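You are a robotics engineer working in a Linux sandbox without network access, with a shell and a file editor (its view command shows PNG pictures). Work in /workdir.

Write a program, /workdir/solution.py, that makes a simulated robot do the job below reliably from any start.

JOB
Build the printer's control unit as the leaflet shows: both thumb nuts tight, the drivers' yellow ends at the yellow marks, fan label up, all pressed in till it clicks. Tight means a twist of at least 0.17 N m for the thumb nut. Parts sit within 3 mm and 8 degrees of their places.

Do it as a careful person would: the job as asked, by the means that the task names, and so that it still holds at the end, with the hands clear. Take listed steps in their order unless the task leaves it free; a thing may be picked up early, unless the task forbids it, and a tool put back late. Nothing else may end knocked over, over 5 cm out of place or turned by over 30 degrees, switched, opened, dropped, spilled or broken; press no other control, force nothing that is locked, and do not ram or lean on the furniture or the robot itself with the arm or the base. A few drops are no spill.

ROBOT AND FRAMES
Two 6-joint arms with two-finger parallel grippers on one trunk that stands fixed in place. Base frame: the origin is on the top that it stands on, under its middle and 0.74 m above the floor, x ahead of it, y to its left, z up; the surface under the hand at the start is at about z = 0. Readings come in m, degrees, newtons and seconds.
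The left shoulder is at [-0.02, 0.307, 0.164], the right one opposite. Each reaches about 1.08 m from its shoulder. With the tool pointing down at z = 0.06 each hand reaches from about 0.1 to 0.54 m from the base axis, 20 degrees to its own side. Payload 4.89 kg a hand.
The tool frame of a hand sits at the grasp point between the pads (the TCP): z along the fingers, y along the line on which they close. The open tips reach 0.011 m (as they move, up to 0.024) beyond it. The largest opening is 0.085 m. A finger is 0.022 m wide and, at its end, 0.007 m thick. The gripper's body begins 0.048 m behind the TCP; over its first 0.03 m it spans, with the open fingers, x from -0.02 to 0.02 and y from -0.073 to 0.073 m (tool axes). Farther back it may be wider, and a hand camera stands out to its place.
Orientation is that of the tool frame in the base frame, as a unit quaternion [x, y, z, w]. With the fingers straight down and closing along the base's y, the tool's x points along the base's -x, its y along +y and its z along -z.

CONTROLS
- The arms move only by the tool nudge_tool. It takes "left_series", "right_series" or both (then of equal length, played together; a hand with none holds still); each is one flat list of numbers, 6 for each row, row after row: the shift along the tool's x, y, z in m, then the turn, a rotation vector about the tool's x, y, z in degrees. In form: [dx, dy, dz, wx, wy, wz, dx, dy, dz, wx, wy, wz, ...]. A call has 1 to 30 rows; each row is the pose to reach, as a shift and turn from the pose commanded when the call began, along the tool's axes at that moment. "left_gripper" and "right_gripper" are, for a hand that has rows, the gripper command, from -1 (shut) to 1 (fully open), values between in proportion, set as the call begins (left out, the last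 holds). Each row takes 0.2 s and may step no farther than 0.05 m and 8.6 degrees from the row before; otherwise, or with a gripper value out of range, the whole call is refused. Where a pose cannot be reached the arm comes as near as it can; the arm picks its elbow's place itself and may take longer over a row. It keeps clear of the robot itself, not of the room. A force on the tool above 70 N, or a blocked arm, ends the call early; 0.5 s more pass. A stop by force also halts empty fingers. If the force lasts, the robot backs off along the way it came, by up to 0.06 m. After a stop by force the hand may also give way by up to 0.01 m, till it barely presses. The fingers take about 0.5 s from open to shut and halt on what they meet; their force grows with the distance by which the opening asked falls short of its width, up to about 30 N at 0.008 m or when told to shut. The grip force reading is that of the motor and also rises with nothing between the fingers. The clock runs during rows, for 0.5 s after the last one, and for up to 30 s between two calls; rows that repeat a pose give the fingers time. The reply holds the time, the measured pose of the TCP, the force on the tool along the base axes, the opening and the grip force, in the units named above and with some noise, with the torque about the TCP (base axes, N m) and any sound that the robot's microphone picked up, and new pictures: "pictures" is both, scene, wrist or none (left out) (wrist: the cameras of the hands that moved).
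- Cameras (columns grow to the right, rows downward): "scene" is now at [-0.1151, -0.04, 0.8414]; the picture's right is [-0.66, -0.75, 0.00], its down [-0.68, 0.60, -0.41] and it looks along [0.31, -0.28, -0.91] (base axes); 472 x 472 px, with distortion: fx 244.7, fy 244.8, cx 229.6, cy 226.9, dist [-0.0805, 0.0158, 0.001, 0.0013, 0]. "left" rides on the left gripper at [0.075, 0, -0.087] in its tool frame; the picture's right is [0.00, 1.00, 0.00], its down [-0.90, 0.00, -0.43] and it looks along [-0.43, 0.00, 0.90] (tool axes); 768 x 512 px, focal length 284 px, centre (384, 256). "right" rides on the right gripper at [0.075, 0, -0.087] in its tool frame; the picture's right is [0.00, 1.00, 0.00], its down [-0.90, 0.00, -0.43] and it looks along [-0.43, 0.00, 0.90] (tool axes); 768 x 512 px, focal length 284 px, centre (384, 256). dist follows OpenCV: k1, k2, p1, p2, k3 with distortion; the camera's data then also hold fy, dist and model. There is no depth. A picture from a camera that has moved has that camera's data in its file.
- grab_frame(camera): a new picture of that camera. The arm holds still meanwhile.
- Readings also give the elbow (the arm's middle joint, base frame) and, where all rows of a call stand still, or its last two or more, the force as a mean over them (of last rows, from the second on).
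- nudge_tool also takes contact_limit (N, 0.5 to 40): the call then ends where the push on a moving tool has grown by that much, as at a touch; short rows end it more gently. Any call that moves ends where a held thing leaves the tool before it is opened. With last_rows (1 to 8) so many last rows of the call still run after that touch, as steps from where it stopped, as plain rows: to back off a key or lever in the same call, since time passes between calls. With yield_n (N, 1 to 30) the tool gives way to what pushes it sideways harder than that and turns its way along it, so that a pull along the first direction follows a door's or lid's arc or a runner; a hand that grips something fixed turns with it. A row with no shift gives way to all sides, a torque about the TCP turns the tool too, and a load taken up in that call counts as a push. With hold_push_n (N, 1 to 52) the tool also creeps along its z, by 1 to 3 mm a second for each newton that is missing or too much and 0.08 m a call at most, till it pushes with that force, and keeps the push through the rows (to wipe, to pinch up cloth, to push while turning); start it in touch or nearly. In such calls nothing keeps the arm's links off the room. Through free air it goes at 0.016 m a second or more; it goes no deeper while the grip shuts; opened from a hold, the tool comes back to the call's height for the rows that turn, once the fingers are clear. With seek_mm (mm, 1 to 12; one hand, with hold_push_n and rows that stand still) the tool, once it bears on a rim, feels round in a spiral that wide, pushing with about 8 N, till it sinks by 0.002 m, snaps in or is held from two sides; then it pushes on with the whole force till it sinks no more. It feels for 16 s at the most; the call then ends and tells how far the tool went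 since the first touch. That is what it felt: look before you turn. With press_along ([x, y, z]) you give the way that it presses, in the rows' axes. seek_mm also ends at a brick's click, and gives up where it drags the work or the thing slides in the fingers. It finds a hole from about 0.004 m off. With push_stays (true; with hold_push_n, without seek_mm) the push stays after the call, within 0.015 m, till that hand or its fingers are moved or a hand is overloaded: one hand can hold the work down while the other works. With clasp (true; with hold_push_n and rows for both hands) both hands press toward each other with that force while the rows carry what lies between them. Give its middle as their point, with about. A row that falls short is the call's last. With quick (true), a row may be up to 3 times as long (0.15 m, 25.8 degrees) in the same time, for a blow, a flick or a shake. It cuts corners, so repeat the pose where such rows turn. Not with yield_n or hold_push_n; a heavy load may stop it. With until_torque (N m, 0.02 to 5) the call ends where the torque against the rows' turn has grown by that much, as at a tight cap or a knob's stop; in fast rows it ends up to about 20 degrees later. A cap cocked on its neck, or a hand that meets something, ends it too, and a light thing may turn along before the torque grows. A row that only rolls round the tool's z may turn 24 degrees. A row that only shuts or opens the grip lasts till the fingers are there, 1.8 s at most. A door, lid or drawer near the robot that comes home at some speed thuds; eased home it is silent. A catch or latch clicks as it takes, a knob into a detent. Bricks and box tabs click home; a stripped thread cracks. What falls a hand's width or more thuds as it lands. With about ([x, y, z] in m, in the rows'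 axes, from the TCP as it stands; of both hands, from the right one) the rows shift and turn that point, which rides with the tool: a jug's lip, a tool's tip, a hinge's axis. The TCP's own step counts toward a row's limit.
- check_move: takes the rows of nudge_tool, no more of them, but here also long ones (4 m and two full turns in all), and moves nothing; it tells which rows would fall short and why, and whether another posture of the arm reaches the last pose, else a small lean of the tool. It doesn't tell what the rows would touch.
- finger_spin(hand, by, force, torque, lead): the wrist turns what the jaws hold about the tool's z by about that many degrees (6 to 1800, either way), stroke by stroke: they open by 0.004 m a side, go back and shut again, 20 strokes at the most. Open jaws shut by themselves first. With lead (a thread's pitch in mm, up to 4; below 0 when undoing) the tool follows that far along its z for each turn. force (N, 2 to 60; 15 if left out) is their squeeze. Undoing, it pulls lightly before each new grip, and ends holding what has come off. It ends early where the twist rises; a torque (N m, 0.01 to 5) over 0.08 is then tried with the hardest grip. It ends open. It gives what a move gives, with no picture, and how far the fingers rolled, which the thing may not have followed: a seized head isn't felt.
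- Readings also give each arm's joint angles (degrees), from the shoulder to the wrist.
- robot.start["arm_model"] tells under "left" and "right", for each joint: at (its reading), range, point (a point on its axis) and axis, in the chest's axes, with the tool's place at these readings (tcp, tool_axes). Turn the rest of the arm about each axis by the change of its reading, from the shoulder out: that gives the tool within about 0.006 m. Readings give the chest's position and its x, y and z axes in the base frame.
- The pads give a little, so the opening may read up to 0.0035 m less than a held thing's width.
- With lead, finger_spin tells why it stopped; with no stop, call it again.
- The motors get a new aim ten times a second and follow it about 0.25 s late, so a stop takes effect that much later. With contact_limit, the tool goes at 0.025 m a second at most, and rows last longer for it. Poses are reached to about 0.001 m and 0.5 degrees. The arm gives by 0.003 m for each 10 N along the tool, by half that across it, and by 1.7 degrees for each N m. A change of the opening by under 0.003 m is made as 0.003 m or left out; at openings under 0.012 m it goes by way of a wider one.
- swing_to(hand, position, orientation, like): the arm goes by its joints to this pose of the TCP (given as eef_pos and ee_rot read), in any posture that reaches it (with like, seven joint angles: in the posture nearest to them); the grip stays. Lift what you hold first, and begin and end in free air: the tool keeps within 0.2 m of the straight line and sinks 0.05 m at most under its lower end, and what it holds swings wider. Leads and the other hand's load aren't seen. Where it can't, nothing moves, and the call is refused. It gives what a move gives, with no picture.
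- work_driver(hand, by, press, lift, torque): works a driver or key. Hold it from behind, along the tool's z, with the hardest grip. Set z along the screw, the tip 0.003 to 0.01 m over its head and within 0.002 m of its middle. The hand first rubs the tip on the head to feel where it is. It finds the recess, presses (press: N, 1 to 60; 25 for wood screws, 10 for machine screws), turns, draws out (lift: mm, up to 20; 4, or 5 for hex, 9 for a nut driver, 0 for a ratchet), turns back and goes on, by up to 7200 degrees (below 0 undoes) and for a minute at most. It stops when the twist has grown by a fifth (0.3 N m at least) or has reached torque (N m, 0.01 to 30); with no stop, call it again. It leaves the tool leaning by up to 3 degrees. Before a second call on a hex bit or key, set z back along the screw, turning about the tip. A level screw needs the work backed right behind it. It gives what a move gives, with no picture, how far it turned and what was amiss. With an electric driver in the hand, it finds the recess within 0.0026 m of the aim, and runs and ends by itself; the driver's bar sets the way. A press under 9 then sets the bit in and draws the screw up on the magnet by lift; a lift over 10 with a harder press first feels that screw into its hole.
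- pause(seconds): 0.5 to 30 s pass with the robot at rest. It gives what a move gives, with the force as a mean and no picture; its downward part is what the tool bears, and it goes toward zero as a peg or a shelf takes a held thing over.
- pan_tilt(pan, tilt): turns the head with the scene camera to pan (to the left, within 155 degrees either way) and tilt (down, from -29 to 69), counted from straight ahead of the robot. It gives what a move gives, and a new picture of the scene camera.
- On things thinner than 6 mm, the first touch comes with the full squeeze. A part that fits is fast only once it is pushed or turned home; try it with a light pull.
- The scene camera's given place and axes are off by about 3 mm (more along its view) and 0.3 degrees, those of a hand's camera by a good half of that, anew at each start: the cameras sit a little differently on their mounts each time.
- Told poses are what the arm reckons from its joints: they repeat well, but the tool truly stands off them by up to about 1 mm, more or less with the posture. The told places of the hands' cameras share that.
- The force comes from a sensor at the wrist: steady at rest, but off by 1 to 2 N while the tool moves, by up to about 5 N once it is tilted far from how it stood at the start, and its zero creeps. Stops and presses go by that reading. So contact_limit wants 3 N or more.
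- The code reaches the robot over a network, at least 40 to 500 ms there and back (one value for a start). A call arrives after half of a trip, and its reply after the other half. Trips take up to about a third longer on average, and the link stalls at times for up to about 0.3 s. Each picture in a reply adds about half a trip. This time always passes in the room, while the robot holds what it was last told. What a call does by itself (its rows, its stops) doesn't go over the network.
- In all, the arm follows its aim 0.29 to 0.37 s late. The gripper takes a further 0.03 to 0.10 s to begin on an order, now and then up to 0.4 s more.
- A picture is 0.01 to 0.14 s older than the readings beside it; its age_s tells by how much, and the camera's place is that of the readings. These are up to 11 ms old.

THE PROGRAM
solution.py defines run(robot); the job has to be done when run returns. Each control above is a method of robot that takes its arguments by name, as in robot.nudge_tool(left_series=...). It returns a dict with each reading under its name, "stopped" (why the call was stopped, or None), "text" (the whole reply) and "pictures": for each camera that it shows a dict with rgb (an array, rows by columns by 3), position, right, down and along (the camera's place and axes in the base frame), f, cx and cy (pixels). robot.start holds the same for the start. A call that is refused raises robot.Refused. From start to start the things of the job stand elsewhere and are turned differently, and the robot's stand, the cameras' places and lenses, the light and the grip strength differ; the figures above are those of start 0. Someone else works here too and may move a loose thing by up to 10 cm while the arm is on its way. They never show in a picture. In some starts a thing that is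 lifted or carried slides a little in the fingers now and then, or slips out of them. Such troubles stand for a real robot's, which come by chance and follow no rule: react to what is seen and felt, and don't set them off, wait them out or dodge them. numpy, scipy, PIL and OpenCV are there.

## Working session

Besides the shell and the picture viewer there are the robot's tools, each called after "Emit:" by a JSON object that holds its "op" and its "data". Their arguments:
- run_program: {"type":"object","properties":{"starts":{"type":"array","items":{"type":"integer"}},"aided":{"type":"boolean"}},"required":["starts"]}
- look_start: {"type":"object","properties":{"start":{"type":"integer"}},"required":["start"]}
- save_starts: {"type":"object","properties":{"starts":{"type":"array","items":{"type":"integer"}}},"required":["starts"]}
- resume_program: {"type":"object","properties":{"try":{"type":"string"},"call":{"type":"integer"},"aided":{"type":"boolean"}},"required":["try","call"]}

Start 0 reads:
clock: 0.0
left_eef_pos: [0.5537, -0.0914, 0.2844]
left_ee_rot: [-0.001, 1.0, 0.0, 0.0]
left_ft_force: [0.0, 0.0, 0.0]
left_torque: [0.0, 0.0, 0.0]
left_finger_gap: 0.0853
left_grasp_force: 0.1
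left_joint angles: [35.2, 29.1, 0.0, 62.3, 91.3, 90.0, 35.2]
left_elbow: [0.2251, 0.295, 0.5359]
right_eef_pos: [0.2078, -0.9218, 0.2595]
right_ee_rot: [-0.002, 1.0, 0.0, 0.001]
right_ft_force: [0.0, 0.0, 0.0]
right_torque: [0.0, 0.0, 0.0]
right_finger_gap: 0.0853
right_grasp_force: 0.1
right_joint angles: [-88.5, 3.2, 0.0, 99.7, 102.8, 89.9, -88.7]
right_elbow: [0.0681, -0.4429, 0.5879]
chest position: [-0.0001, -0.0, 0.1639]
chest axes: [[1.0, 0.0004, 0.0], [-0.0004, 1.0, 0.0], [0.0, 0.0, 1.0]]
head pan, tilt: [-41.7, 65.5]
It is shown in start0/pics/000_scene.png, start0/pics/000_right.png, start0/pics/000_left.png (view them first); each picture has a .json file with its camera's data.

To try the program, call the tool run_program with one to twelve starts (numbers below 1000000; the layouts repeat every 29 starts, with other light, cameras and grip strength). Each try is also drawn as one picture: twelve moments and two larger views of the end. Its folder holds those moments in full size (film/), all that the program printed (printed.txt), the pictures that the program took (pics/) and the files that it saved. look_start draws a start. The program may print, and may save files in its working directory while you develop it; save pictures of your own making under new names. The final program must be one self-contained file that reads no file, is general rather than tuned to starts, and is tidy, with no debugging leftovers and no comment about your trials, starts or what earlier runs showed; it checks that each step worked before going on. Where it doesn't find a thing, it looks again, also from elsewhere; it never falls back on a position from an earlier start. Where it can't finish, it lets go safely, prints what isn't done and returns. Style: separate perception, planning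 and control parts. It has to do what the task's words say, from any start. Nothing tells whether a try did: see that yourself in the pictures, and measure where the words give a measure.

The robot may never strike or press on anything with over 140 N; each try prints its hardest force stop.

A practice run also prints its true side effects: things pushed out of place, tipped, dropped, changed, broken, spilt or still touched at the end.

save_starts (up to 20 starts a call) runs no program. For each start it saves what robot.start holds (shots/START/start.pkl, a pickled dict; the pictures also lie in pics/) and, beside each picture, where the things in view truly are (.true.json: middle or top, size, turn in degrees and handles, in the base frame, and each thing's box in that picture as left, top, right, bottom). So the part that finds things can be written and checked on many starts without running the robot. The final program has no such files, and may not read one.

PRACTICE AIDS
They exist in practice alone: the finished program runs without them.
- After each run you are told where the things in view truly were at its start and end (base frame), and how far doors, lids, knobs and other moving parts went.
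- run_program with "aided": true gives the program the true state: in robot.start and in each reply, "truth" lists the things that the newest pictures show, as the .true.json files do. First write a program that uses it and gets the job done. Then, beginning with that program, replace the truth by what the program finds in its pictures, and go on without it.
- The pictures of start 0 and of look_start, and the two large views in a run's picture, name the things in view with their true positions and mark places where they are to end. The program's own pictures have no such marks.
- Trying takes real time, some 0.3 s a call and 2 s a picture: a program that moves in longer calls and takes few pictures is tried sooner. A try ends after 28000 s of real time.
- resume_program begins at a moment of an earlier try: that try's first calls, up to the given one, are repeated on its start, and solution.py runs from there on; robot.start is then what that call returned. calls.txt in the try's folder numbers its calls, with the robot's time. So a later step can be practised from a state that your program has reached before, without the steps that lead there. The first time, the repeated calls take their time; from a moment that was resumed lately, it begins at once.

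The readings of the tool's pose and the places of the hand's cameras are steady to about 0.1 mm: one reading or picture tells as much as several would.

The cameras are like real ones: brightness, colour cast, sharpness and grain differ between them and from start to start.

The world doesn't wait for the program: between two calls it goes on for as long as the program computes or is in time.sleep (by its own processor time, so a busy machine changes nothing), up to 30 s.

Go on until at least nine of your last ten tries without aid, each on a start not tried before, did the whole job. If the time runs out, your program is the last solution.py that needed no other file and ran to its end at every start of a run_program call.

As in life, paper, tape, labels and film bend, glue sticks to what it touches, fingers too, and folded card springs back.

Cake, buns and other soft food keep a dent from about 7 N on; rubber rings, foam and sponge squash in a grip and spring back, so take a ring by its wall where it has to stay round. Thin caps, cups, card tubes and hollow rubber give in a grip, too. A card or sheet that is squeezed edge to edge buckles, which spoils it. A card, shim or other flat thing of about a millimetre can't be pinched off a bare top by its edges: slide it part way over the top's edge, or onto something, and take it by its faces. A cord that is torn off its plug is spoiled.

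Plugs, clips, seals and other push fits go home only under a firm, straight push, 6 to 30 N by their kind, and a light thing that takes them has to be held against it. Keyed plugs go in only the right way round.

```bash
cd /workdir; ls -laR . | head -50; cat start0/pics/*.json; nproc; free -g; python3 -c "import cv2, scipy, numpy; print(cv2.__version__, scipy.__version__, numpy.__version__)"; pip list 2>/dev/null
```

```text
.:
total 16
drwxr-xr-x  4 agent agent 4096 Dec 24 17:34 .
drwxr-xr-x 22 root  root  4096 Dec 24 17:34 ..
drwxr-xr-x  2 agent agent 4096 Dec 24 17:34 pics
drwxr-xr-x  3 agent agent 4096 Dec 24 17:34 start0

./pics:
total 8
drwxr-xr-x 2 agent agent 4096 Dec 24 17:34 .
drwxr-xr-x 4 agent agent 4096 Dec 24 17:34 ..

./start0:
total 12
drwxr-xr-x 3 agent agent 4096 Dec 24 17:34 .
drwxr-xr-x 4 agent agent 4096 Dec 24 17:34 ..
drwxr-xr-x 2 agent agent 4096 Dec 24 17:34 pics

./start0/pics:
total 1284
drwxr-xr-x 2 agent agent   4096 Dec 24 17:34 .
drwxr-xr-x 3 agent agent   4096 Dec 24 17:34 ..
-rw-r--r-- 1 agent agent    194 Jan  1  1970 000_left.json
-rw-r--r-- 1 agent agent 466911 Jan  1  1970 000_left.png
-rw-r--r-- 1 agent agent    195 Jan  1  1970 000_right.json
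-rw-r--r-- 1 agent agent 436898 Jan  1  1970 000_right.png
-rw-r--r-- 1 agent agent    272 Jan  1  1970 000_scene.json
-rw-r--r-- 1 agent agent 386896 Jan  1  1970 000_scene.png
{"position": [0.4787, -0.0918, 0.3721], "right": [-0.0027, 1.0, -0.0], "down": [0.9036, 0.0025, 0.4284], "along": [0.4284, 0.0011, -0.9036], "f": 284.2, "cx": 384.0, "cy": 256.0, "age_s": 0.108}{"position": [0.1316, -0.9217, 0.3467], "right": [-0.0049, 1.0, -0.0005], "down": [0.903, 0.0047, 0.4297], "along": [0.4297, 0.0017, -0.903], "f": 284.2, "cx": 384.0, "cy": 256.0, "age_s": 0.126}{"position": [-0.1151, -0.04, 0.8414], "right": [-0.6648, -0.747, 0.0], "down": [-0.6798, 0.605, -0.4145], "along": [0.3096, -0.2756, -0.91], "f": 244.7, "cx": 229.6, "cy": 226.9, "fy": 244.8, "dist": [-0.0805, 0.0158, 0.001, 0.0013, 0], "model": "radial", "age_s": 0.122}2
               total        used        free      shared  buff/cache   available
Mem:               3           0           3           0           0           3
Swap:              0           0           0
4.12.0 1.16.1 2.3.5
```

View /workdir/start0/pics/000_scene.png

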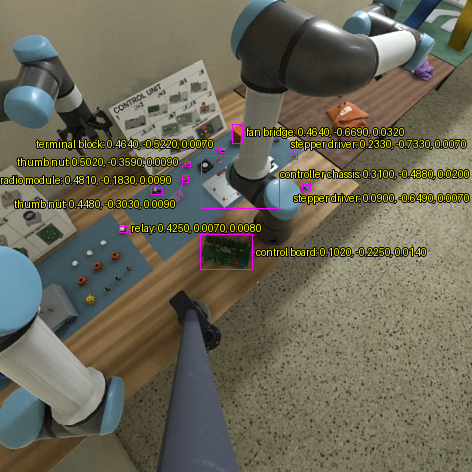

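View /workdir/start0/pics/000_left.png

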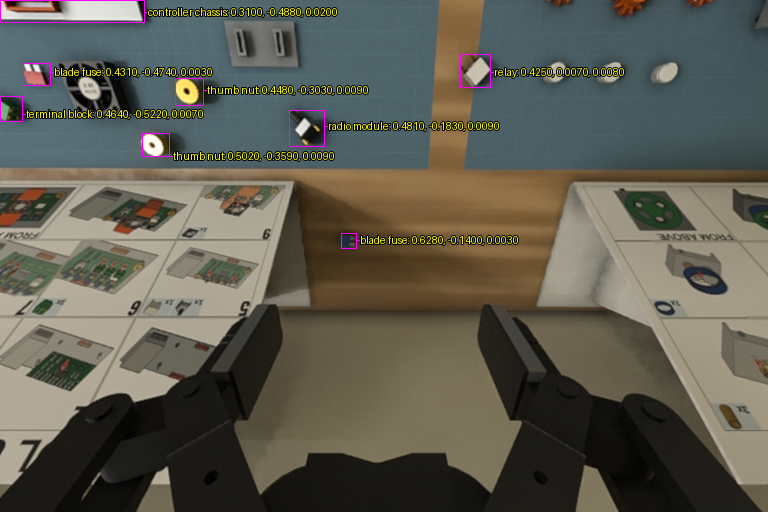

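View /workdir/start0/pics/000_right.png

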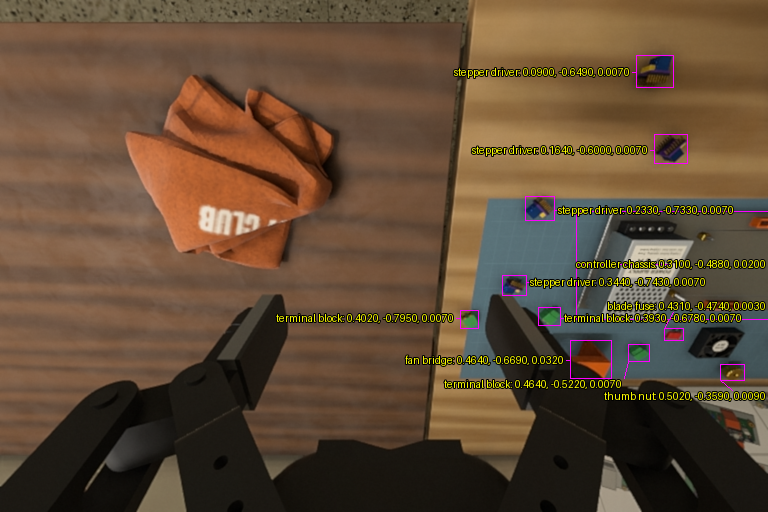

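Emit:
{"op": "save_starts", "data": {"starts": [0,1,2,3,4,5,6,7,8,9,10,11,12,13,14]}}

```text
shots/0: start.pkl, pics/000_scene.true.json, pics/000_right.true.json, pics/000_left.true.json
shots/1: start.pkl, pics/000_scene.true.json, pics/000_right.true.json, pics/000_left.true.json
shots/2: start.pkl, pics/000_scene.true.json, pics/000_right.true.json, pics/000_left.true.json
shots/3: start.pkl, pics/000_scene.true.json, pics/000_right.true.json, pics/000_left.true.json
shots/4: start.pkl, pics/000_scene.true.json, pics/000_right.true.json, pics/000_left.true.json
shots/5: start.pkl, pics/000_scene.true.json, pics/000_right.true.json, pics/000_left.true.json
shots/6: start.pkl, pics/000_scene.true.json, pics/000_right.true.json, pics/000_left.true.json
shots/7: start.pkl, pics/000_scene.true.json, pics/000_right.true.json, pics/000_left.true.json
shots/8: start.pkl, pics/000_scene.true.json, pics/000_right.true.json, pics/000_left.true.json
shots/9: start.pkl, pics/000_scene.true.json, pics/000_right.true.json, pics/000_left.true.json
shots/10: start.pkl, pics/000_scene.true.json, pics/000_right.true.json, pics/000_left.true.json
shots/11: start.pkl, pics/000_scene.true.json, pics/000_right.true.json, pics/000_left.true.json
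shots/12: start.pkl, pics/000_scene.true.json, pics/000_right.true.json, pics/000_left.true.json
shots/13: start.pkl, pics/000_scene.true.json, pics/000_right.true.json, pics/000_left.true.json
shots/14: start.pkl, pics/000_scene.true.json, pics/000_right.true.json, pics/000_left.true.json
```

Emit:
{"op": "look_start", "data": {"start": 1}}

```text
clock: 0.0
left_eef_pos: [0.5535, 0.0901, 0.3315]
left_ee_rot: [0.001, 1.0, 0.0, 0.0]
left_ft_force: [0.0, 0.0, 0.0]
left_torque: [0.0, 0.0, 0.0]
left_finger_gap: 0.0852
left_grasp_force: 0.1
left_joint angles: [20.7, 11.7, 0.0, 79.2, 91.0, 90.0, 20.6]
left_elbow: [0.1378, 0.383, 0.5801]
right_eef_pos: [0.6247, -0.4468, 0.2814]
right_ee_rot: [0.0, 1.0, 0.0, 0.0]
right_ft_force: [0.0, 0.0, 0.0]
right_torque: [0.0, 0.0, 0.0]
right_finger_gap: 0.0852
right_grasp_force: 0.1
right_joint angles: [-16.5, 8.3, 0.0, 90.6, 99.0, 90.0, -16.4]
right_elbow: [0.1211, -0.4309, 0.5851]
chest position: [-0.0003, 0.0003, 0.164]
chest axes: [[1.0, 0.0004, 0.0], [-0.0004, 1.0, 0.0], [0.0, 0.0, 1.0]]
head pan, tilt: [-5.8, 59.9]
pictures: runs/002_start1/pics/000_scene.png, runs/002_start1/pics/000_right.png, runs/002_start1/pics/000_left.png
```

```bash
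cd /workdir; ls -R shots/0 runs; for c in scene left right; do echo $c; cat shots/0/pics/000_$c.true.json; echo; done; python3 -c "
import pickle
s=pickle.load(open('shots/0/start.pkl','rb'))
for k,v in s.items():
    if k!='pictures': print(k,':',v)
print({k:{kk:(vv if kk!='rgb' else vv.shape) for kk,vv in v.items()} for k,v in s['pictures'].items()})
"
```

```text
runs:
002_start1

runs/002_start1:
pics

runs/002_start1/pics:
000_left.json
000_left.png
000_right.json
000_right.png
000_scene.json
000_scene.png

shots/0:
pics
start.pkl

shots/0/pics:
000_left.json
000_left.png
000_left.true.json
000_right.json
000_right.png
000_right.true.json
000_scene.json
000_scene.png
000_scene.true.json
scene
{"time_s": 0.0, "things": [{"name": "controller chassis", "centre": [0.31, -0.488, 0.02], "size": [0.304, 0.146, 0.04], "yaw": -90.0, "tilt": 0, "foot_top_z": [0.0, 0.04], "box": [201, 155, 279, 208]}, {"name": "control board", "centre": [0.102, -0.225, 0.014], "size": [0.17, 0.1, 0.028], "yaw": -144.0, "tilt": 0, "foot_top_z": [0.0, 0.028], "box": [200, 234, 252, 269]}, {"name": "stepper driver", "centre": [0.164, -0.6, 0.007], "size": [0.015, 0.021, 0.024], "yaw": 54.0, "tilt": 97, "foot_top_z": [-0.002, 0.017]}, {"name": "stepper driver", "centre": [0.09, -0.649, 0.007], "size": [0.015, 0.021, 0.024], "yaw": 177.0, "tilt": 97, "foot_top_z": [-0.002, 0.017], "box": [302, 184, 310, 191]}, {"name": "stepper driver", "centre": [0.233, -0.733, 0.007], "size": [0.015, 0.021, 0.024], "yaw": -40.0, "tilt": 97, "foot_top_z": [-0.002, 0.017], "box": [291, 153, 297, 159]}, {"name": "stepper driver", "centre": [0.344, -0.743, 0.007], "size": [0.015, 0.021, 0.024], "yaw": -22.0, "tilt": 97, "foot_top_z": [-0.002, 0.017]}, {"name": "terminal block", "centre": [0.393, -0.678, 0.007], "size":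 [0.019, 0.013, 0.021], "yaw": 54.0, "tilt": 90, "foot_top_z": [0.0, 0.013]}, {"name": "terminal block", "centre": [0.464, -0.522, 0.007], "size": [0.019, 0.013, 0.021], "yaw": 139.0, "tilt": 90, "foot_top_z": [0.0, 0.013], "box": [220, 147, 225, 152]}, {"name": "terminal block", "centre": [0.402, -0.795, 0.007], "size": [0.019, 0.013, 0.021], "yaw": -58.0, "tilt": 90, "foot_top_z": [0.0, 0.013]}, {"name": "blade fuse", "centre": [0.431, -0.474, 0.003], "size": [0.005, 0.019, 0.019], "yaw": 175.0, "tilt": 90, "foot_top_z": [0.0, 0.005]}, {"name": "blade fuse", "centre": [0.628, -0.14, 0.003], "size": [0.005, 0.019, 0.019], "yaw": 82.0, "tilt": 90, "foot_top_z": [0.0, 0.005]}, {"name": "relay", "centre": [0.425, 0.007, 0.008], "size": [0.02, 0.016, 0.024], "yaw": 138.0, "tilt": 90, "foot_top_z": [0.0, 0.016], "box": [119, 226, 127, 232]}, {"name": "radio module", "centre": [0.481, -0.183, 0.009], "size": [0.024, 0.022, 0.038], "yaw": -45.0, "tilt": 100, "foot_top_z": [-0.005, 0.024], "box": [151, 187, 162, 194]}, {"name": "thumb nut", "centre": [0.502, -0.359, 0.009], "size": [0.024, 0.024, 0.018], "yaw": -114.0, "tilt": 0, "foot_top_z": [0.0, 0.018], "box": [185, 161, 190, 166]}, {"name": "thumb nut", "centre": [0.448, -0.303, 0.009], "size": [0.024, 0.024, 0.018], "yaw": -28.0, "tilt": 0, "foot_top_z": [0.0, 0.018], "box": [182, 175, 188, 182]}, {"name": "fan bridge", "centre": [0.464, -0.669, 0.032], "size": [0.052, 0.128, 0.064], "yaw": -1.0, "tilt": 0, "foot_top_z": [0.0, 0.064], "box": [232, 124, 242, 143]}]}
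left
{"time_s": 0.0, "things": [{"name": "controller chassis", "centre": [0.31, -0.488, 0.02], "size": [0.304, 0.146, 0.04], "yaw": -90.0, "tilt": 0, "foot_top_z": [0.0, 0.04], "box": [0, 0, 144, 22]}, {"name": "control board", "centre": [0.102, -0.225, 0.014], "size": [0.17, 0.1, 0.028], "yaw": -144.0, "tilt": 0, "foot_top_z": [0.0, 0.028]}, {"name": "stepper driver", "centre": [0.164, -0.6, 0.007], "size": [0.015, 0.021, 0.024], "yaw": 54.0, "tilt": 97, "foot_top_z": [-0.002, 0.017]}, {"name": "stepper driver", "centre": [0.09, -0.649, 0.007], "size": [0.015, 0.021, 0.024], "yaw": 177.0, "tilt": 97, "foot_top_z": [-0.002, 0.017]}, {"name": "stepper driver", "centre": [0.233, -0.733, 0.007], "size": [0.015, 0.021, 0.024], "yaw": -40.0, "tilt": 97, "foot_top_z": [-0.002, 0.017]}, {"name": "stepper driver", "centre": [0.344, -0.743, 0.007], "size": [0.015, 0.021, 0.024], "yaw": -22.0, "tilt": 97, "foot_top_z": [-0.002, 0.017]}, {"name": "terminal block", "centre": [0.393, -0.678, 0.007], "size": [0.019, 0.013, 0.021], "yaw": 54.0, "tilt": 90, "foot_top_z": [0.0, 0.013]}, {"name": "terminal block", "centre": [0.464, -0.522, 0.007], "size": [0.019, 0.013, 0.021], "yaw": 139.0, "tilt": 90, "foot_top_z": [0.0, 0.013], "box": [0, 96, 22, 121]}, {"name": "terminal block", "centre": [0.402, -0.795, 0.007], "size": [0.019, 0.013, 0.021], "yaw": -58.0, "tilt": 90, "foot_top_z": [0.0, 0.013]}, {"name": "blade fuse", "centre": [0.431, -0.474, 0.003], "size": [0.005, 0.019, 0.019], "yaw": 175.0, "tilt": 90, "foot_top_z": [0.0, 0.005], "box": [23, 63, 50, 85]}, {"name": "blade fuse", "centre": [0.628, -0.14, 0.003], "size": [0.005, 0.019, 0.019], "yaw": 82.0, "tilt": 90, "foot_top_z": [0.0, 0.005], "box": [341, 233, 356, 248]}, {"name": "relay", "centre": [0.425, 0.007, 0.008], "size":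 [0.02, 0.016, 0.024], "yaw": 138.0, "tilt": 90, "foot_top_z": [0.0, 0.016], "box": [460, 54, 490, 87]}, {"name": "radio module", "centre": [0.481, -0.183, 0.009], "size": [0.024, 0.022, 0.038], "yaw": -45.0, "tilt": 100, "foot_top_z": [-0.005, 0.024], "box": [289, 110, 324, 146]}, {"name": "thumb nut", "centre": [0.502, -0.359, 0.009], "size": [0.024, 0.024, 0.018], "yaw": -114.0, "tilt": 0, "foot_top_z": [0.0, 0.018], "box": [142, 133, 169, 156]}, {"name": "thumb nut", "centre": [0.448, -0.303, 0.009], "size": [0.024, 0.024, 0.018], "yaw": -28.0, "tilt": 0, "foot_top_z": [0.0, 0.018], "box": [175, 78, 203, 105]}, {"name": "fan bridge", "centre": [0.464, -0.669, 0.032], "size": [0.052, 0.128, 0.064], "yaw": -1.0, "tilt": 0, "foot_top_z": [0.0, 0.064]}]}
right
{"time_s": 0.0, "things": [{"name": "controller chassis", "centre": [0.31, -0.488, 0.02], "size": [0.304, 0.146, 0.04], "yaw": -90.0, "tilt": 0, "foot_top_z": [0.0, 0.04], "box": [576, 211, 768, 319]}, {"name": "control board", "centre": [0.102, -0.225, 0.014], "size": [0.17, 0.1, 0.028], "yaw": -144.0, "tilt": 0, "foot_top_z": [0.0, 0.028]}, {"name": "stepper driver", "centre": [0.164, -0.6, 0.007], "size": [0.015, 0.021, 0.024], "yaw": 54.0, "tilt": 97, "foot_top_z": [-0.002, 0.017], "box": [654, 134, 687, 163]}, {"name": "stepper driver", "centre": [0.09, -0.649, 0.007], "size": [0.015, 0.021, 0.024], "yaw": 177.0, "tilt": 97, "foot_top_z": [-0.002, 0.017], "box": [636, 55, 673, 87]}, {"name": "stepper driver", "centre": [0.233, -0.733, 0.007], "size": [0.015, 0.021, 0.024], "yaw": -40.0, "tilt": 97, "foot_top_z": [-0.002, 0.017], "box": [525, 196, 554, 220]}, {"name": "stepper driver", "centre": [0.344, -0.743, 0.007], "size": [0.015, 0.021, 0.024], "yaw": -22.0, "tilt": 97, "foot_top_z": [-0.002, 0.017], "box":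 [502, 275, 526, 295]}, {"name": "terminal block", "centre": [0.393, -0.678, 0.007], "size": [0.019, 0.013, 0.021], "yaw": 54.0, "tilt": 90, "foot_top_z": [0.0, 0.013], "box": [538, 307, 560, 325]}, {"name": "terminal block", "centre": [0.464, -0.522, 0.007], "size": [0.019, 0.013, 0.021], "yaw": 139.0, "tilt": 90, "foot_top_z": [0.0, 0.013], "box": [628, 344, 649, 361]}, {"name": "terminal block", "centre": [0.402, -0.795, 0.007], "size": [0.019, 0.013, 0.021], "yaw": -58.0, "tilt": 90, "foot_top_z": [0.0, 0.013], "box": [460, 310, 478, 328]}, {"name": "blade fuse", "centre": [0.431, -0.474, 0.003], "size": [0.005, 0.019, 0.019], "yaw": 175.0, "tilt": 90, "foot_top_z": [0.0, 0.005], "box": [664, 328, 683, 340]}, {"name": "blade fuse", "centre": [0.628, -0.14, 0.003], "size": [0.005, 0.019, 0.019], "yaw": 82.0, "tilt": 90, "foot_top_z": [0.0, 0.005]}, {"name": "relay", "centre": [0.425, 0.007, 0.008], "size": [0.02, 0.016, 0.024], "yaw": 138.0, "tilt": 90, "foot_top_z": [0.0, 0.016]}, {"name": "radio module", "centre": [0.481, -0.183, 0.009], "size": [0.024, 0.022, 0.038], "yaw": -45.0, "tilt": 100, "foot_top_z": [-0.005, 0.024]}, {"name": "thumb nut", "centre": [0.502, -0.359, 0.009], "size": [0.024, 0.024, 0.018], "yaw": -114.0, "tilt": 0, "foot_top_z": [0.0, 0.018], "box": [720, 364, 744, 380]}, {"name": "thumb nut", "centre": [0.448, -0.303, 0.009], "size": [0.024, 0.024, 0.018], "yaw": -28.0, "tilt": 0, "foot_top_z": [0.0, 0.018]}, {"name": "fan bridge", "centre": [0.464, -0.669, 0.032], "size": [0.052, 0.128, 0.064], "yaw": -1.0, "tilt": 0, "foot_top_z": [0.0, 0.064], "box": [570, 340, 611, 378]}]}
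stopped : None
text : clock: 0.0
left_eef_pos: [0.5537, -0.0914, 0.2844]
left_ee_rot: [-0.001, 1.0, 0.0, 0.0]
left_ft_force: [0.0, 0.0, 0.0]
left_torque: [0.0, 0.0, 0.0]
left_finger_gap: 0.0853
left_grasp_force: 0.1
left_joint angles: [35.2, 29.1, 0.0, 62.3, 91.3, 90.0, 35.2]
left_elbow: [0.2251, 0.295, 0.5359]
right_eef_pos: [0.2078, -0.9218, 0.2595]
right_ee_rot: [-0.002, 1.0, 0.0, 0.001]
right_ft_force: [0.0, 0.0, 0.0]
right_torque: [0.0, 0.0, 0.0]
right_finger_gap: 0.0853
right_grasp_force: 0.1
right_joint angles: [-88.5, 3.2, 0.0, 99.7, 102.8, 89.9, -88.7]
right_elbow: [0.0681, -0.4429, 0.5879]
chest position: [-0.0001, -0.0, 0.1639]
chest axes: [[1.0, 0.0004, 0.0], [-0.0004, 1.0, 0.0], [0.0, 0.0, 1.0]]
head pan, tilt: [-41.7, 65.5]
clock : 0.0
left_eef_pos : [0.5537, -0.0914, 0.2844]
left_ee_rot : [-0.001, 1.0, 0.0, 0.0]
left_ft_force : [0.0, 0.0, 0.0]
left_torque : [0.0, 0.0, 0.0]
left_finger_gap : 0.0853
left_grasp_force : 0.1
left_joint angles : [35.2, 29.1, 0.0, 62.3, 91.3, 90.0, 35.2]
left_elbow : [0.2251, 0.295, 0.5359]
right_eef_pos : [0.2078, -0.9218, 0.2595]
right_ee_rot : [-0.002, 1.0, 0.0, 0.001]
right_ft_force : [0.0, 0.0, 0.0]
right_torque : [0.0, 0.0, 0.0]
right_finger_gap : 0.0853
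right_grasp_force : 0.1
right_joint angles : [-88.5, 3.2, 0.0, 99.7, 102.8, 89.9, -88.7]
right_elbow : [0.0681, -0.4429, 0.5879]
chest position : [-0.0001, -0.0, 0.1639]
chest axes : [[1.0, 0.0004, 0.0], [-0.0004, 1.0, 0.0], [0.0, 0.0, 1.0]]
head pan, tilt : [-41.7, 65.5]
arm_model : {'left': {'at': [35.17, 29.05, 0.0, 62.26, 91.29, 90.0, 35.22], 'range': [[-170.0, 170.0], [-95.0, 112.0], [0.0, 0.0], [2.0, 164.0], [-66.0, 273.0], [-170.0, 170.0], [-175.0, 175.0]], 'point': [[0.06, 0.42, 0.0], [-0.0195, 0.3072, 0.0], [-0.0195, 0.3072, 0.0], [0.2247, 0.2954, 0.3716], [0.545, 0.0696, 0.3626], [0.4719, -0.0342, 0.3626], [0.5536, -0.0918, 0.2626]], 'axis': [[0.0, 0.0, -1.0], [0.576, 0.8174, 0.0], [0.0, 0.0, 0.0], [0.576, 0.8174, 0.0], [-0.576, -0.8174, 0.0], [0.8174, -0.576, -0.0003], [0.0003, -0.0002, 1.0]], 'slides': [False, False, False, False, False, False, False], 'tcp': [0.5535, -0.0917, 0.1205], 'tool_axes': [[-1.0, -0.0009, 0.0003], [-0.0009, 1.0, 0.0002], [-0.0003, 0.0002, -1.0]]}, 'right': {'at': [-88.51, 3.16, 0.0, 99.66, 102.84, 89.95, -88.68], 'range': [[-170.0, 170.0], [-95.0, 112.0], [0.0, 0.0], [2.0, 164.0], [-66.0, 273.0], [-170.0, 170.0], [-175.0, 175.0]], 'point': [[0.06, -0.42, 0.0], [0.198, -0.4164, 0.0], [0.198, -0.4164, 0.0], [0.0676, -0.4432, 0.4244], [0.0775, -0.8253, 0.3374], [0.2045, -0.822, 0.3374], [0.2072, -0.922, 0.2374]], 'axis': [[0.0, 0.0, 1.0], [0.9997, 0.026, 0.0], [0.0, 0.0, 0.0], [0.9997, 0.026, 0.0], [-0.9997, -0.026, 0.0], [-0.026, 0.9997, -0.0003], [0.0009, -0.0003, -1.0]], 'slides': [False, False, False, False, False, False, False], 'tcp': [0.2073, -0.922, 0.0954], 'tool_axes': [[-1.0, -0.0029, -0.0009], [-0.0029, 1.0, -0.0003], [0.0009, -0.0003, -1.0]]}}
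{'scene': {'position': array([-0.1151, -0.04  ,  0.8414]), 'right': array([-0.6648, -0.747 ,  0.    ]), 'down': array([-0.6798,  0.605 , -0.4145]), 'along': array([ 0.3096, -0.2756, -0.91  ]), 'f': 244.7, 'cx': 229.6, 'cy': 226.9, 'fy': 244.8, 'dist': array([-0.0805,  0.0158,  0.001 ,  0.0013,  0.    ]), 'model': 'radial', 'age_s': 0.122, 'rgb': (472, 472, 3)}, 'right': {'position': array([ 0.1316, -0.9217,  0.3467]), 'right': array([-4.9e-03,  1.0e+00, -5.0e-04]), 'down': array([0.903 , 0.0047, 0.4297]), 'along': array([ 0.4297,  0.0017, -0.903 ]), 'f': 284.2, 'cx': 384.0, 'cy': 256.0, 'age_s': 0.126, 'rgb': (512, 768, 3)}, 'left': {'position': array([ 0.4787, -0.0918,  0.3721]), 'right': array([-0.0027,  1.    , -0.    ]), 'down': array([0.9036, 0.0025, 0.4284]), 'along': array([ 0.4284,  0.0011, -0.9036]), 'f': 284.2, 'cx': 384.0, 'cy': 256.0, 'age_s': 0.108, 'rgb': (512, 768, 3)}}
```

View /workdir/runs/002_start1/pics/000_scene.png

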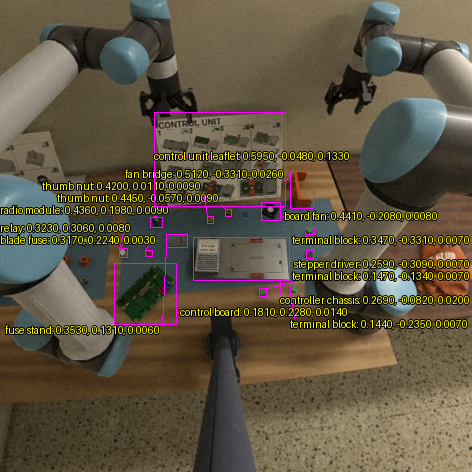

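Emit:
{"op": "save_starts", "data": {"starts": [15,16,17,18,19,20,21,22,23,24,25,26,27,28]}}

```text
shots/15: start.pkl, pics/000_scene.true.json, pics/000_right.true.json, pics/000_left.true.json
shots/16: start.pkl, pics/000_scene.true.json, pics/000_right.true.json, pics/000_left.true.json
shots/17: start.pkl, pics/000_scene.true.json, pics/000_right.true.json, pics/000_left.true.json
shots/18: start.pkl, pics/000_scene.true.json, pics/000_right.true.json, pics/000_left.true.json
shots/19: start.pkl, pics/000_scene.true.json, pics/000_right.true.json, pics/000_left.true.json
shots/20: start.pkl, pics/000_scene.true.json, pics/000_right.true.json, pics/000_left.true.json
shots/21: start.pkl, pics/000_scene.true.json, pics/000_right.true.json, pics/000_left.true.json
shots/22: start.pkl, pics/000_scene.true.json, pics/000_right.true.json, pics/000_left.true.json
shots/23: start.pkl, pics/000_scene.true.json, pics/000_right.true.json, pics/000_left.true.json
shots/24: start.pkl, pics/000_scene.true.json, pics/000_right.true.json, pics/000_left.true.json
shots/25: start.pkl, pics/000_scene.true.json, pics/000_right.true.json, pics/000_left.true.json
shots/26: start.pkl, pics/000_scene.true.json, pics/000_right.true.json, pics/000_left.true.json
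shots/27: start.pkl, pics/000_scene.true.json, pics/000_right.true.json, pics/000_left.true.json
shots/28: start.pkl, pics/000_scene.true.json, pics/000_right.true.json, pics/000_left.true.json
```

```bash
cd /workdir; rm tools_layout.py; mkdir -p v; python3 - <<'E'
import cv2,numpy as np
ims=[cv2.imread(f'shots/{s}/pics/000_scene.png') for s in range(12)]
rows=[np.hstack(ims[i:i+4]) for i in range(0,12,4)]
cv2.imwrite('v/scenes.png',np.vstack(rows))
E
```

```text
(no output)
```

View /workdir/v/scenes.png

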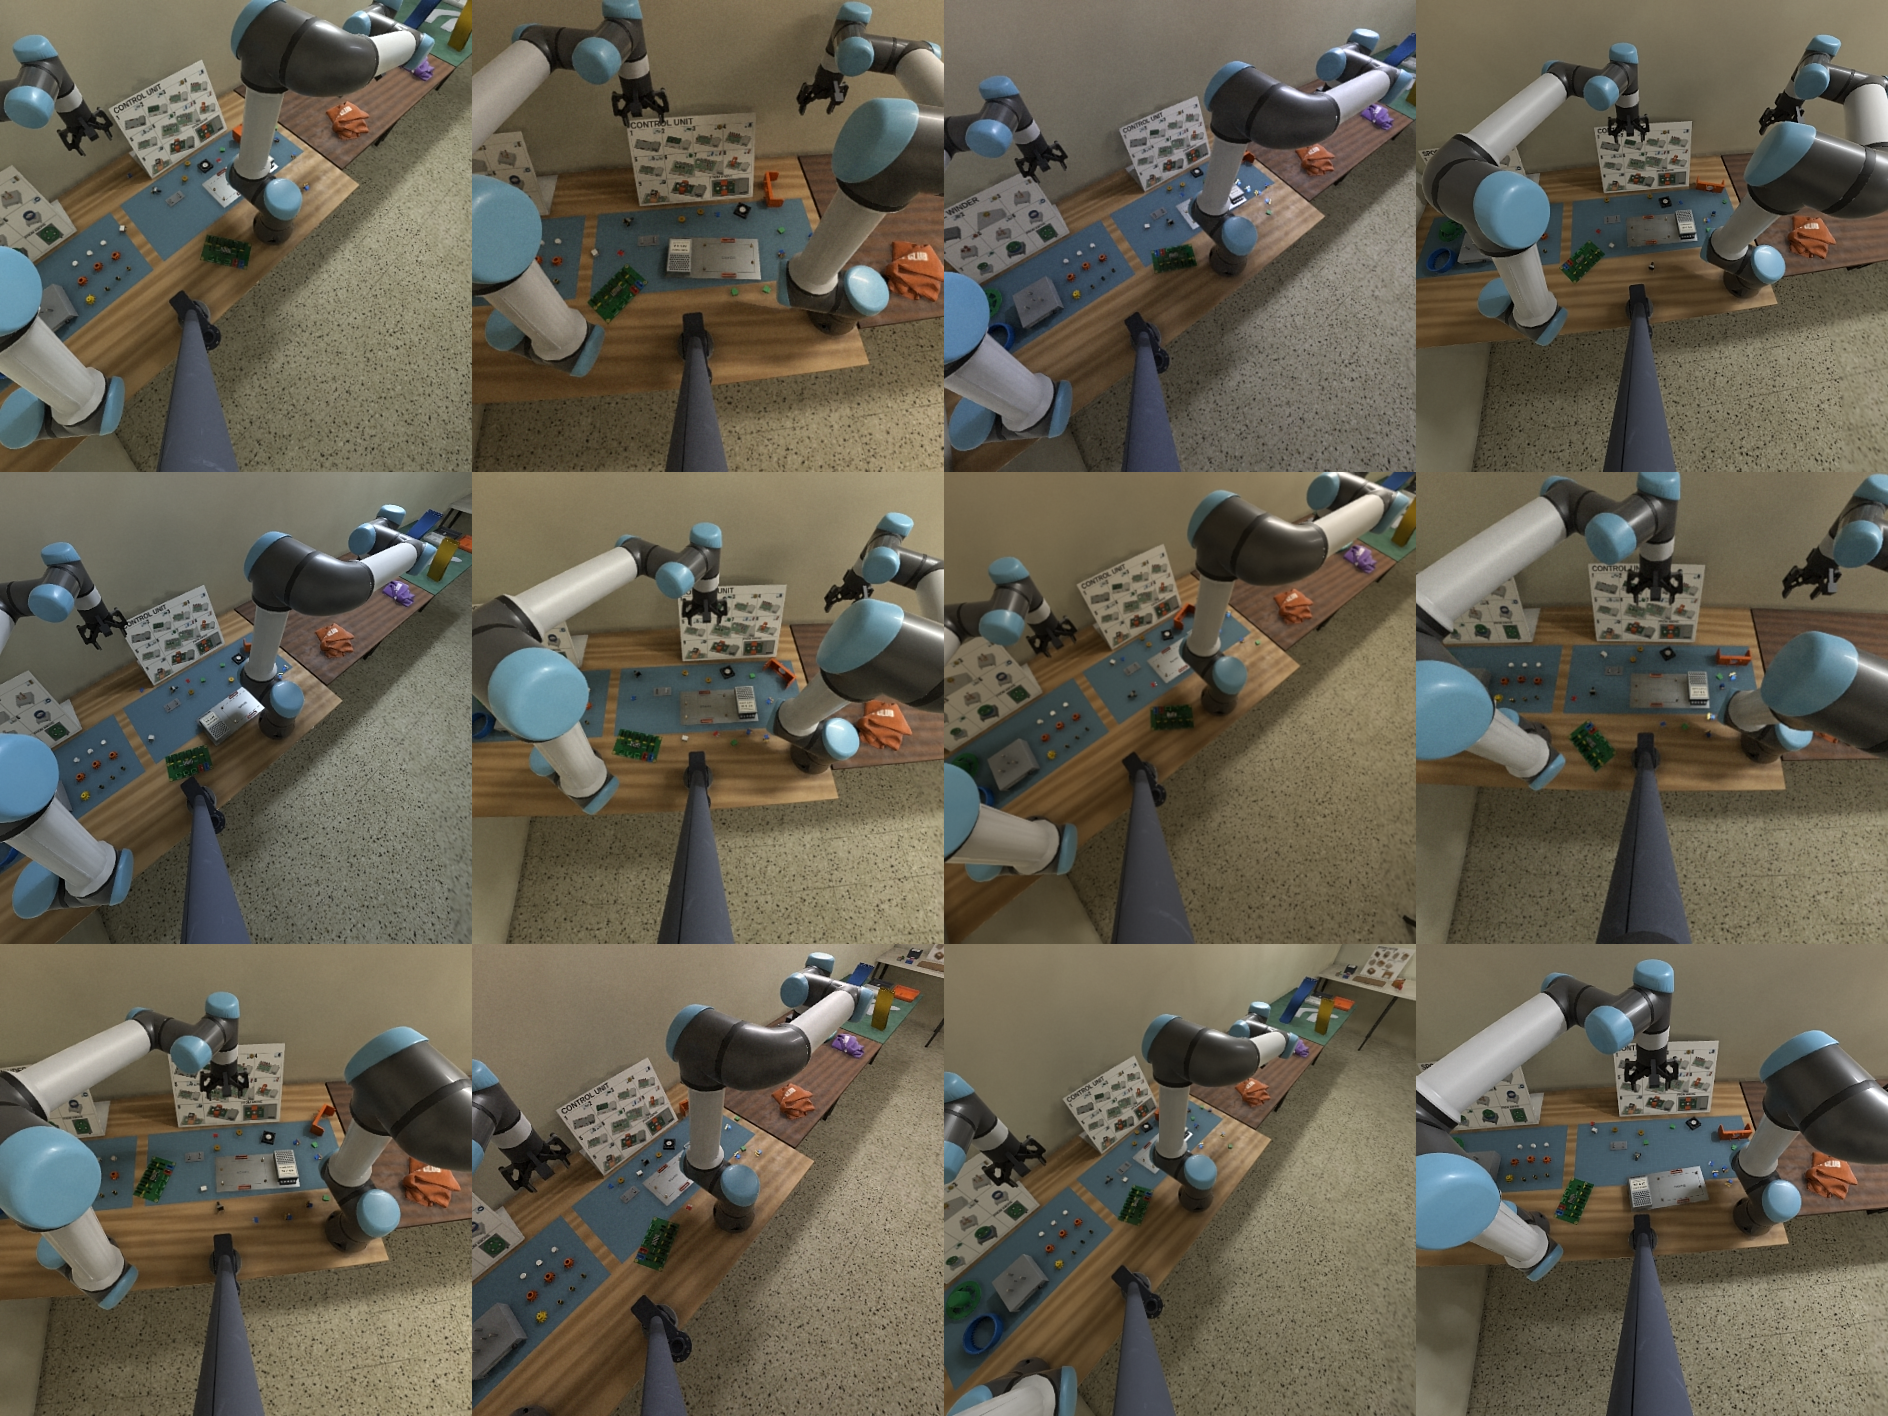

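```bash
cd /workdir; mkdir -p dev; cat > dev/base.py <<'E'
import numpy as np, cv2, pickle, time
from scipy.spatial.transform import Rotation as Rot, Slerp
def unit(v):
    v=np.asarray(v,float); return v/np.linalg.norm(v)
def frame(z,y):
    z=unit(z); y=np.asarray(y,float); y=unit(y-z*(y@z)); return np.column_stack([np.cross(y,z),y,z])
CAMP=np.array([0.075,0,-0.087])
CAMR=np.column_stack([[0,1,0],unit([-0.9036,0,-0.4284]),unit([-0.4284,0,0.9036])])
class Bot:
    def __init__(s,robot):
        s.r=robot; s.last=robot.start; s.n=0
    def pose(s,h):
        return np.array(s.last[h+'_eef_pos'],float),Rot.from_quat(s.last[h+'_ee_rot']).as_matrix()
    def rows(s,h,p,R,step=0.045,ang=8.0):
        p0,R0=s.pose(h)
        d=R0.T@(np.asarray(p)-p0); w=Rot.from_matrix(R0.T@R).as_rotvec(degrees=True)
        n=int(max(1,np.ceil(np.linalg.norm(d)/step),np.ceil(np.linalg.norm(w)/ang)))
        return [np.r_[d,w]*(i+1)/n for i in range(n)]
    def move(s,h,p,R,grip=None,step=0.045,ang=8.0,**kw):
        rows=s.rows(h,p,R,step,ang)
        while len(rows)>30:
            s.last=s.r.nudge_tool(**{h+'_series':[float(x) for x in np.ravel(rows[:25])]})
            rows=s.rows(h,p,R,step,ang)
        a={h+'_series':[float(x) for x in np.ravel(rows)]}
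        if grip is not None: a[h+'_gripper']=float(grip)
        a.update(kw)
        s.last=s.r.nudge_tool(**a)
        q,Q=s.pose(h)
        print('move',h,np.round(p,4),'err',np.round(q-p,4),round(np.degrees(Rot.from_matrix(Q.T@R).magnitude()),2),s.last['stopped'],s.last[h+'_joint angles'],'t',s.last['clock'])
        return s.last
    def cam_pose(s,eye,target,right):
        a=unit(np.asarray(target)-eye); r=np.asarray(right,float); r=unit(r-a*(a@r))
        C=np.column_stack([r,np.cross(a,r),a]); R=C@CAMR.T
        return np.asarray(eye)-R@CAMP,R
    def snap(s,h):
        o=s.r.grab_frame(camera=h); return o
E
cat > dev/x1.py <<'E'
def run(robot):
    b=Bot(robot)
    print(robot.start.get('truth'))
    print([m for m in dir(robot) if not m.startswith('__')])
    h='left'
    p,R=b.pose(h)
    b.move(h,[0.35,0.0,0.36],R)
    R2=frame([0,0,-1],[0,-1,0])
    print(robot.check_move(left_series=[0,0,0,0,0,170]))
    b.move(h,[0.35,0.0,0.36],frame([0,0,-1],[1,0,0]))
    b.move(h,[0.35,0.0,0.36],R2)
    o=b.snap(h); print(o['text'])
    n=unit([-0.85,0,0.5])
    up=unit([0.5,0,0.85])
    c=np.array([0.575,-0.048,0.133])
    for du,dy,dist in [(0.0,0,0.26),(0.06,0.1,0.17),(0.06,-0.1,0.17),(-0.02,-0.1,0.19),(-0.02,0.1,0.19)]:
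        t=c+up*du+[0,dy,0]
        p,R=b.cam_pose(t+n*dist,t,[0,-1,0])
        print(p)
        b.move(h,p,R,pictures='wrist',contact_limit=8)
E
cat dev/base.py dev/x1.py > solution.py
```

```text
(no output)
```

Emit:
{"op": "run_program", "data": {"starts": [1], "aided": true}}

```text
start 1: the program ran to its end; ended at 39 s after 10 calls; force stops 0; side effects: cu chassis is still touched; picture: runs/004_start1/film.png
truly, at the start (base frame, m): controller chassis middle [0.269, -0.082, 0.02], turned 83.0 degrees; control board middle [0.181, 0.228, 0.014], turned -46.0 degrees; stepper driver middle [0.259, -0.309, 0.007], turned 11.0 degrees; terminal block middle [0.347, -0.331, 0.007], turned -153.0 degrees; terminal block middle [0.147, -0.134, 0.007], turned -85.0 degrees; terminal block middle [0.144, -0.235, 0.007], turned 144.0 degrees; blade fuse middle [0.317, 0.224, 0.003], turned -33.0 degrees; blade fuse middle [0.436, -0.116, 0.003], turned 83.0 degrees; relay middle [0.323, 0.306, 0.008], turned -148.0 degrees; radio module middle [0.436, 0.198, 0.009], turned 42.0 degrees; thumb nut middle [0.445, -0.057, 0.009], turned 121.0 degrees; thumb nut middle [0.42, 0.011, 0.009], turned 34.0 degrees; fan bridge middle [0.512, -0.331, 0.026], turned 85.0 degrees; board fan middle [0.441, -0.208, 0.008], turned 55.0 degrees; control unit leaflet middle [0.595, -0.048, 0.133], turned -90.0 degrees; fuse stand middle [0.353, 0.131, 0.006], turned -90.0 degrees
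truly, at the end (base frame, m): controller chassis middle [0.262, -0.056, 0.02], turned 86.0 degrees; stepper driver middle [0.259, -0.309, 0.007], turned 11.0 degrees; terminal block middle [0.347, -0.331, 0.007], turned -153.0 degrees; terminal block middle [0.147, -0.134, 0.007], turned -85.0 degrees; terminal block middle [0.144, -0.235, 0.007], turned 144.0 degrees; blade fuse middle [0.436, -0.116, 0.003], turned 83.0 degrees; relay middle [0.323, 0.306, 0.008], turned -148.0 degrees; thumb nut middle [0.445, -0.057, 0.009], turned 121.0 degrees; fan bridge middle [0.512, -0.331, 0.026], turned 85.0 degrees; board fan middle [0.441, -0.208, 0.008], turned 55.0 degrees; control unit leaflet middle [0.595, -0.048, 0.133], turned -90.0 degrees
, 'yaw': 83.0, 'tilt': 90, 'foot_top_z': [0.0, 0.005]}, {'name': 'relay', 'centre': [0.323, 0.306, 0.008], 'size': [0.02, 0.016, 0.024], 'yaw': -148.0, 'tilt': 90, 'foot_top_z': [0.0, 0.016]}, {'name': 'radio module', 'centre': [0.436, 0.198, 0.009], 'size': [0.024, 0.022, 0.038], 'yaw': 42.0, 'tilt': 100, 'foot_top_z': [-0.005, 0.024]}, {'name': 'thumb nut', 'centre': [0.445, -0.057, 0.009], 'size': [0.024, 0.024, 0.018], 'yaw': 121.0, 'tilt': 0, 'foot_top_z': [0.0, 0.018]}, {'name': 'thumb nut', 'centre': [0.42, 0.011, 0.009], 'size': [0.024, 0.024, 0.018], 'yaw': 34.0, 'tilt': 0, 'foot_top_z': [0.0, 0.018]}, {'name': 'fan bridge', 'centre': [0.512, -0.331, 0.026], 'size': [0.052, 0.128, 0.064], 'yaw': 85.0, 'tilt': 90, 'foot_top_z': [0.0, 0.052]}, {'name': 'board fan', 'centre': [0.441, -0.208, 0.008], 'size': [0.05, 0.05, 0.015], 'yaw': 55.0, 'tilt': 0, 'foot_top_z': [0.0, 0.015]}, {'name': 'control unit leaflet', 'centre': [0.595, -0.048, 0.133], 'size': [0.42, 0.193, 0.265], 'yaw': -90.0, 'tilt': 0, 'foot_top_z': [0.0,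 0.265]}, {'name': 'fuse stand', 'centre': [0.353, 0.131, 0.006], 'size': [0.072, 0.04, 0.012], 'yaw': -90.0, 'tilt': 0, 'foot_top_z': [0.0, 0.012]}], 'pictures': {}}
move left [0.35 0.   0.36] err [ 0.0002 -0.0004 -0.0001] 0.18 None [40.1, 0.2, 0.0, 87.9, 88.0, 89.9, -49.8] t 5.1
move left [0.35 0.   0.36] err [0.0002 0.     0.0001] 0.34 None [40.0, 0.2, 0.0, 87.9, 87.9, 89.8, -140.2] t 8.3
taken
[ 0.43088597 -0.048       0.1823887 ]
move left [ 0.4309 -0.048   0.1824] err [0.0008 0.0017 0.0037] 0.57 None [58.4, 44.4, 0.0, 112.5, 237.7, 148.4, -172.0] t 17.4
[0.53888126 0.052      0.18847294]
move left [0.5389 0.052  0.1885] err [ 0.0007 -0.0021 -0.0035] 0.37 None [39.4, 41.8, 0.0, 119.9, 244.8, 129.0, -175.7] t 24.0
[ 0.53888126 -0.148       0.18847294]
move left [ 0.5389 -0.148   0.1885] err [-0.0009  0.0003 -0.0006] 0.22 None [54.7, 53.5, 0.0, 88.1, 223.2, 144.3, -173.1] t 32.8
[ 0.48108096 -0.148       0.12965861]
move left [ 0.4811 -0.148   0.1297] err [0.0155 0.002  0.0209] 0.82 stopped in row 2 (left hand): the arm was blocked (forearm on something outside); the commanded pose is now the measured one [58.1, 56.5, 0.0, 90.3, 228.0, 148.0, -172.0] t 36.5
[0.48108096 0.052      0.12965861]
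move left [0.4811 0.052  0.1297] err [ 0.0121 -0.1584  0.0237] 1.62 stopped in row 2 (left hand): the arm was blocked (forearm on something outside); the commanded pose is now the measured one [56.1, 53.7, 0.0, 97.6, 233.9, 145.8, -172.6] t 39.2
```

```bash
cd /workdir; ls -R runs/004_start1; cat runs/004_start1/calls.txt; head -c 6000 runs/004_start1/printed.txt | tail -c 3500
```

```text
runs/004_start1:
calls.txt
film
film.png
pics
printed.txt
solution.py

runs/004_start1/film:
00_0s.png
01_5s.png
02_5s.png
03_17s.png
04_17s.png
05_24s.png
06_24s.png
07_33s.png
08_33s.png
09_39s.png
10_39s.png
11_39s.png

runs/004_start1/pics:
000_left.json
000_left.png
000_right.json
000_right.png
000_scene.json
000_scene.png
006_left.json
006_left.png
007_left.json
007_left.png
009_left.json
009_left.png
011_left.json
011_left.png
013_left.json
013_left.png
014_left.json
014_left.png
1 1.8 s nudge_tool
2 1.9 s check_move
3 5.1 s nudge_tool
4 8.3 s nudge_tool
5 8.5 s grab_frame
6 17.4 s nudge_tool
7 24.0 s nudge_tool
8 32.8 s nudge_tool
9 36.5 s nudge_tool
10 39.2 s nudge_tool
'every row is in reach': '', 'truth': [{'name': 'controller chassis', 'centre': [0.269, -0.082, 0.02], 'size': [0.304, 0.146, 0.04], 'yaw': 83.0, 'tilt': 0, 'foot_top_z': [0.0, 0.04]}, {'name': 'control board', 'centre': [0.181, 0.228, 0.014], 'size': [0.17, 0.1, 0.028], 'yaw': -46.0, 'tilt': 0, 'foot_top_z': [0.0, 0.028]}, {'name': 'stepper driver', 'centre': [0.259, -0.309, 0.007], 'size': [0.015, 0.021, 0.024], 'yaw': 11.0, 'tilt': 97, 'foot_top_z': [-0.002, 0.017]}, {'name': 'terminal block', 'centre': [0.347, -0.331, 0.007], 'size': [0.019, 0.013, 0.021], 'yaw': -153.0, 'tilt': 90, 'foot_top_z': [0.0, 0.013]}, {'name': 'terminal block', 'centre': [0.147, -0.134, 0.007], 'size': [0.019, 0.013, 0.021], 'yaw':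 -85.0, 'tilt': 90, 'foot_top_z': [0.0, 0.013]}, {'name': 'terminal block', 'centre': [0.144, -0.235, 0.007], 'size': [0.019, 0.013, 0.021], 'yaw': 144.0, 'tilt': 90, 'foot_top_z': [0.0, 0.013]}, {'name': 'blade fuse', 'centre': [0.317, 0.224, 0.003], 'size': [0.005, 0.019, 0.019], 'yaw': -33.0, 'tilt': 90, 'foot_top_z': [0.0, 0.005]}, {'name': 'blade fuse', 'centre': [0.436, -0.116, 0.003], 'size': [0.005, 0.019, 0.019], 'yaw': 83.0, 'tilt': 90, 'foot_top_z': [0.0, 0.005]}, {'name': 'relay', 'centre': [0.323, 0.306, 0.008], 'size': [0.02, 0.016, 0.024], 'yaw': -148.0, 'tilt': 90, 'foot_top_z': [0.0, 0.016]}, {'name': 'radio module', 'centre': [0.436, 0.198, 0.009], 'size': [0.024, 0.022, 0.038], 'yaw': 42.0, 'tilt': 100, 'foot_top_z': [-0.005, 0.024]}, {'name': 'thumb nut', 'centre': [0.445, -0.057, 0.009], 'size': [0.024, 0.024, 0.018], 'yaw': 121.0, 'tilt': 0, 'foot_top_z': [0.0, 0.018]}, {'name': 'thumb nut', 'centre': [0.42, 0.011, 0.009], 'size': [0.024, 0.024, 0.018], 'yaw': 34.0, 'tilt': 0, 'foot_top_z': [0.0, 0.018]}, {'name': 'fan bridge', 'centre': [0.512, -0.331, 0.026], 'size': [0.052, 0.128, 0.064], 'yaw': 85.0, 'tilt': 90, 'foot_top_z': [0.0, 0.052]}, {'name': 'board fan', 'centre': [0.441, -0.208, 0.008], 'size': [0.05, 0.05, 0.015], 'yaw': 55.0, 'tilt': 0, 'foot_top_z': [0.0, 0.015]}, {'name': 'control unit leaflet', 'centre': [0.595, -0.048, 0.133], 'size': [0.42, 0.193, 0.265], 'yaw': -90.0, 'tilt': 0, 'foot_top_z': [0.0, 0.265]}, {'name': 'fuse stand', 'centre': [0.353, 0.131, 0.006], 'size': [0.072, 0.04, 0.012], 'yaw': -90.0, 'tilt': 0, 'foot_top_z': [0.0, 0.012]}], 'pictures': {}}
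move left [0.35 0.   0.36] err [ 0.0002 -0.0004 -0.0001] 0.18 None [40.1, 0.2, 0.0, 87.9, 88.0, 89.9, -49.8] t 5.1
move left [0.35 0.   0.36] err [0.0002 0.     0.0001] 0.34 None [40.0, 0.2, 0.0, 87.9, 87.9, 89.8, -140.2] t 8.3
taken
[ 0.43088597 -0.048       0.1823887 ]
move left [ 0.4309 -0.048   0.1824] err [0.0008 0.0017 0.0037] 0.57 None [58.4, 44.4, 0.0, 112.5, 237.7, 148.4, -172.0] t 17.4
[0.53888126 0.052      0.18847294]
move left [0.5389 0.052  0.1885] err [ 0.0007 -0.0021 -0.0035] 0.37 None [39.4, 41.8, 0.0, 119.9, 244.8, 129.0, -175.7] t 24.0
[ 0.53888126 -0.148       0.18847294]
move left [ 0.5389 -0.148   0.1885] err [-0.0009  0.0003 -0.0006] 0.22 None [54.7, 53.5, 0.0, 88.1, 223.2, 144.3, -173.1] t 32.8
[ 0.48108096 -0.148       0.12965861]
move left [ 0.4811 -0.148   0.1297] err [0.0155 0.002  0.0209] 0.82 stopped in row 2 (left hand): the arm was blocked (forearm on something outside); the commanded pose is now the measured one [58.1, 56.5, 0.0, 90.3, 228.0, 148.0, -172.0] t 36.5
[0.48108096 0.052      0.12965861]
move left [0.4811 0.052  0.1297] err [ 0.0121 -0.1584  0.0237] 1.62 stopped in row 2 (left hand): the
```

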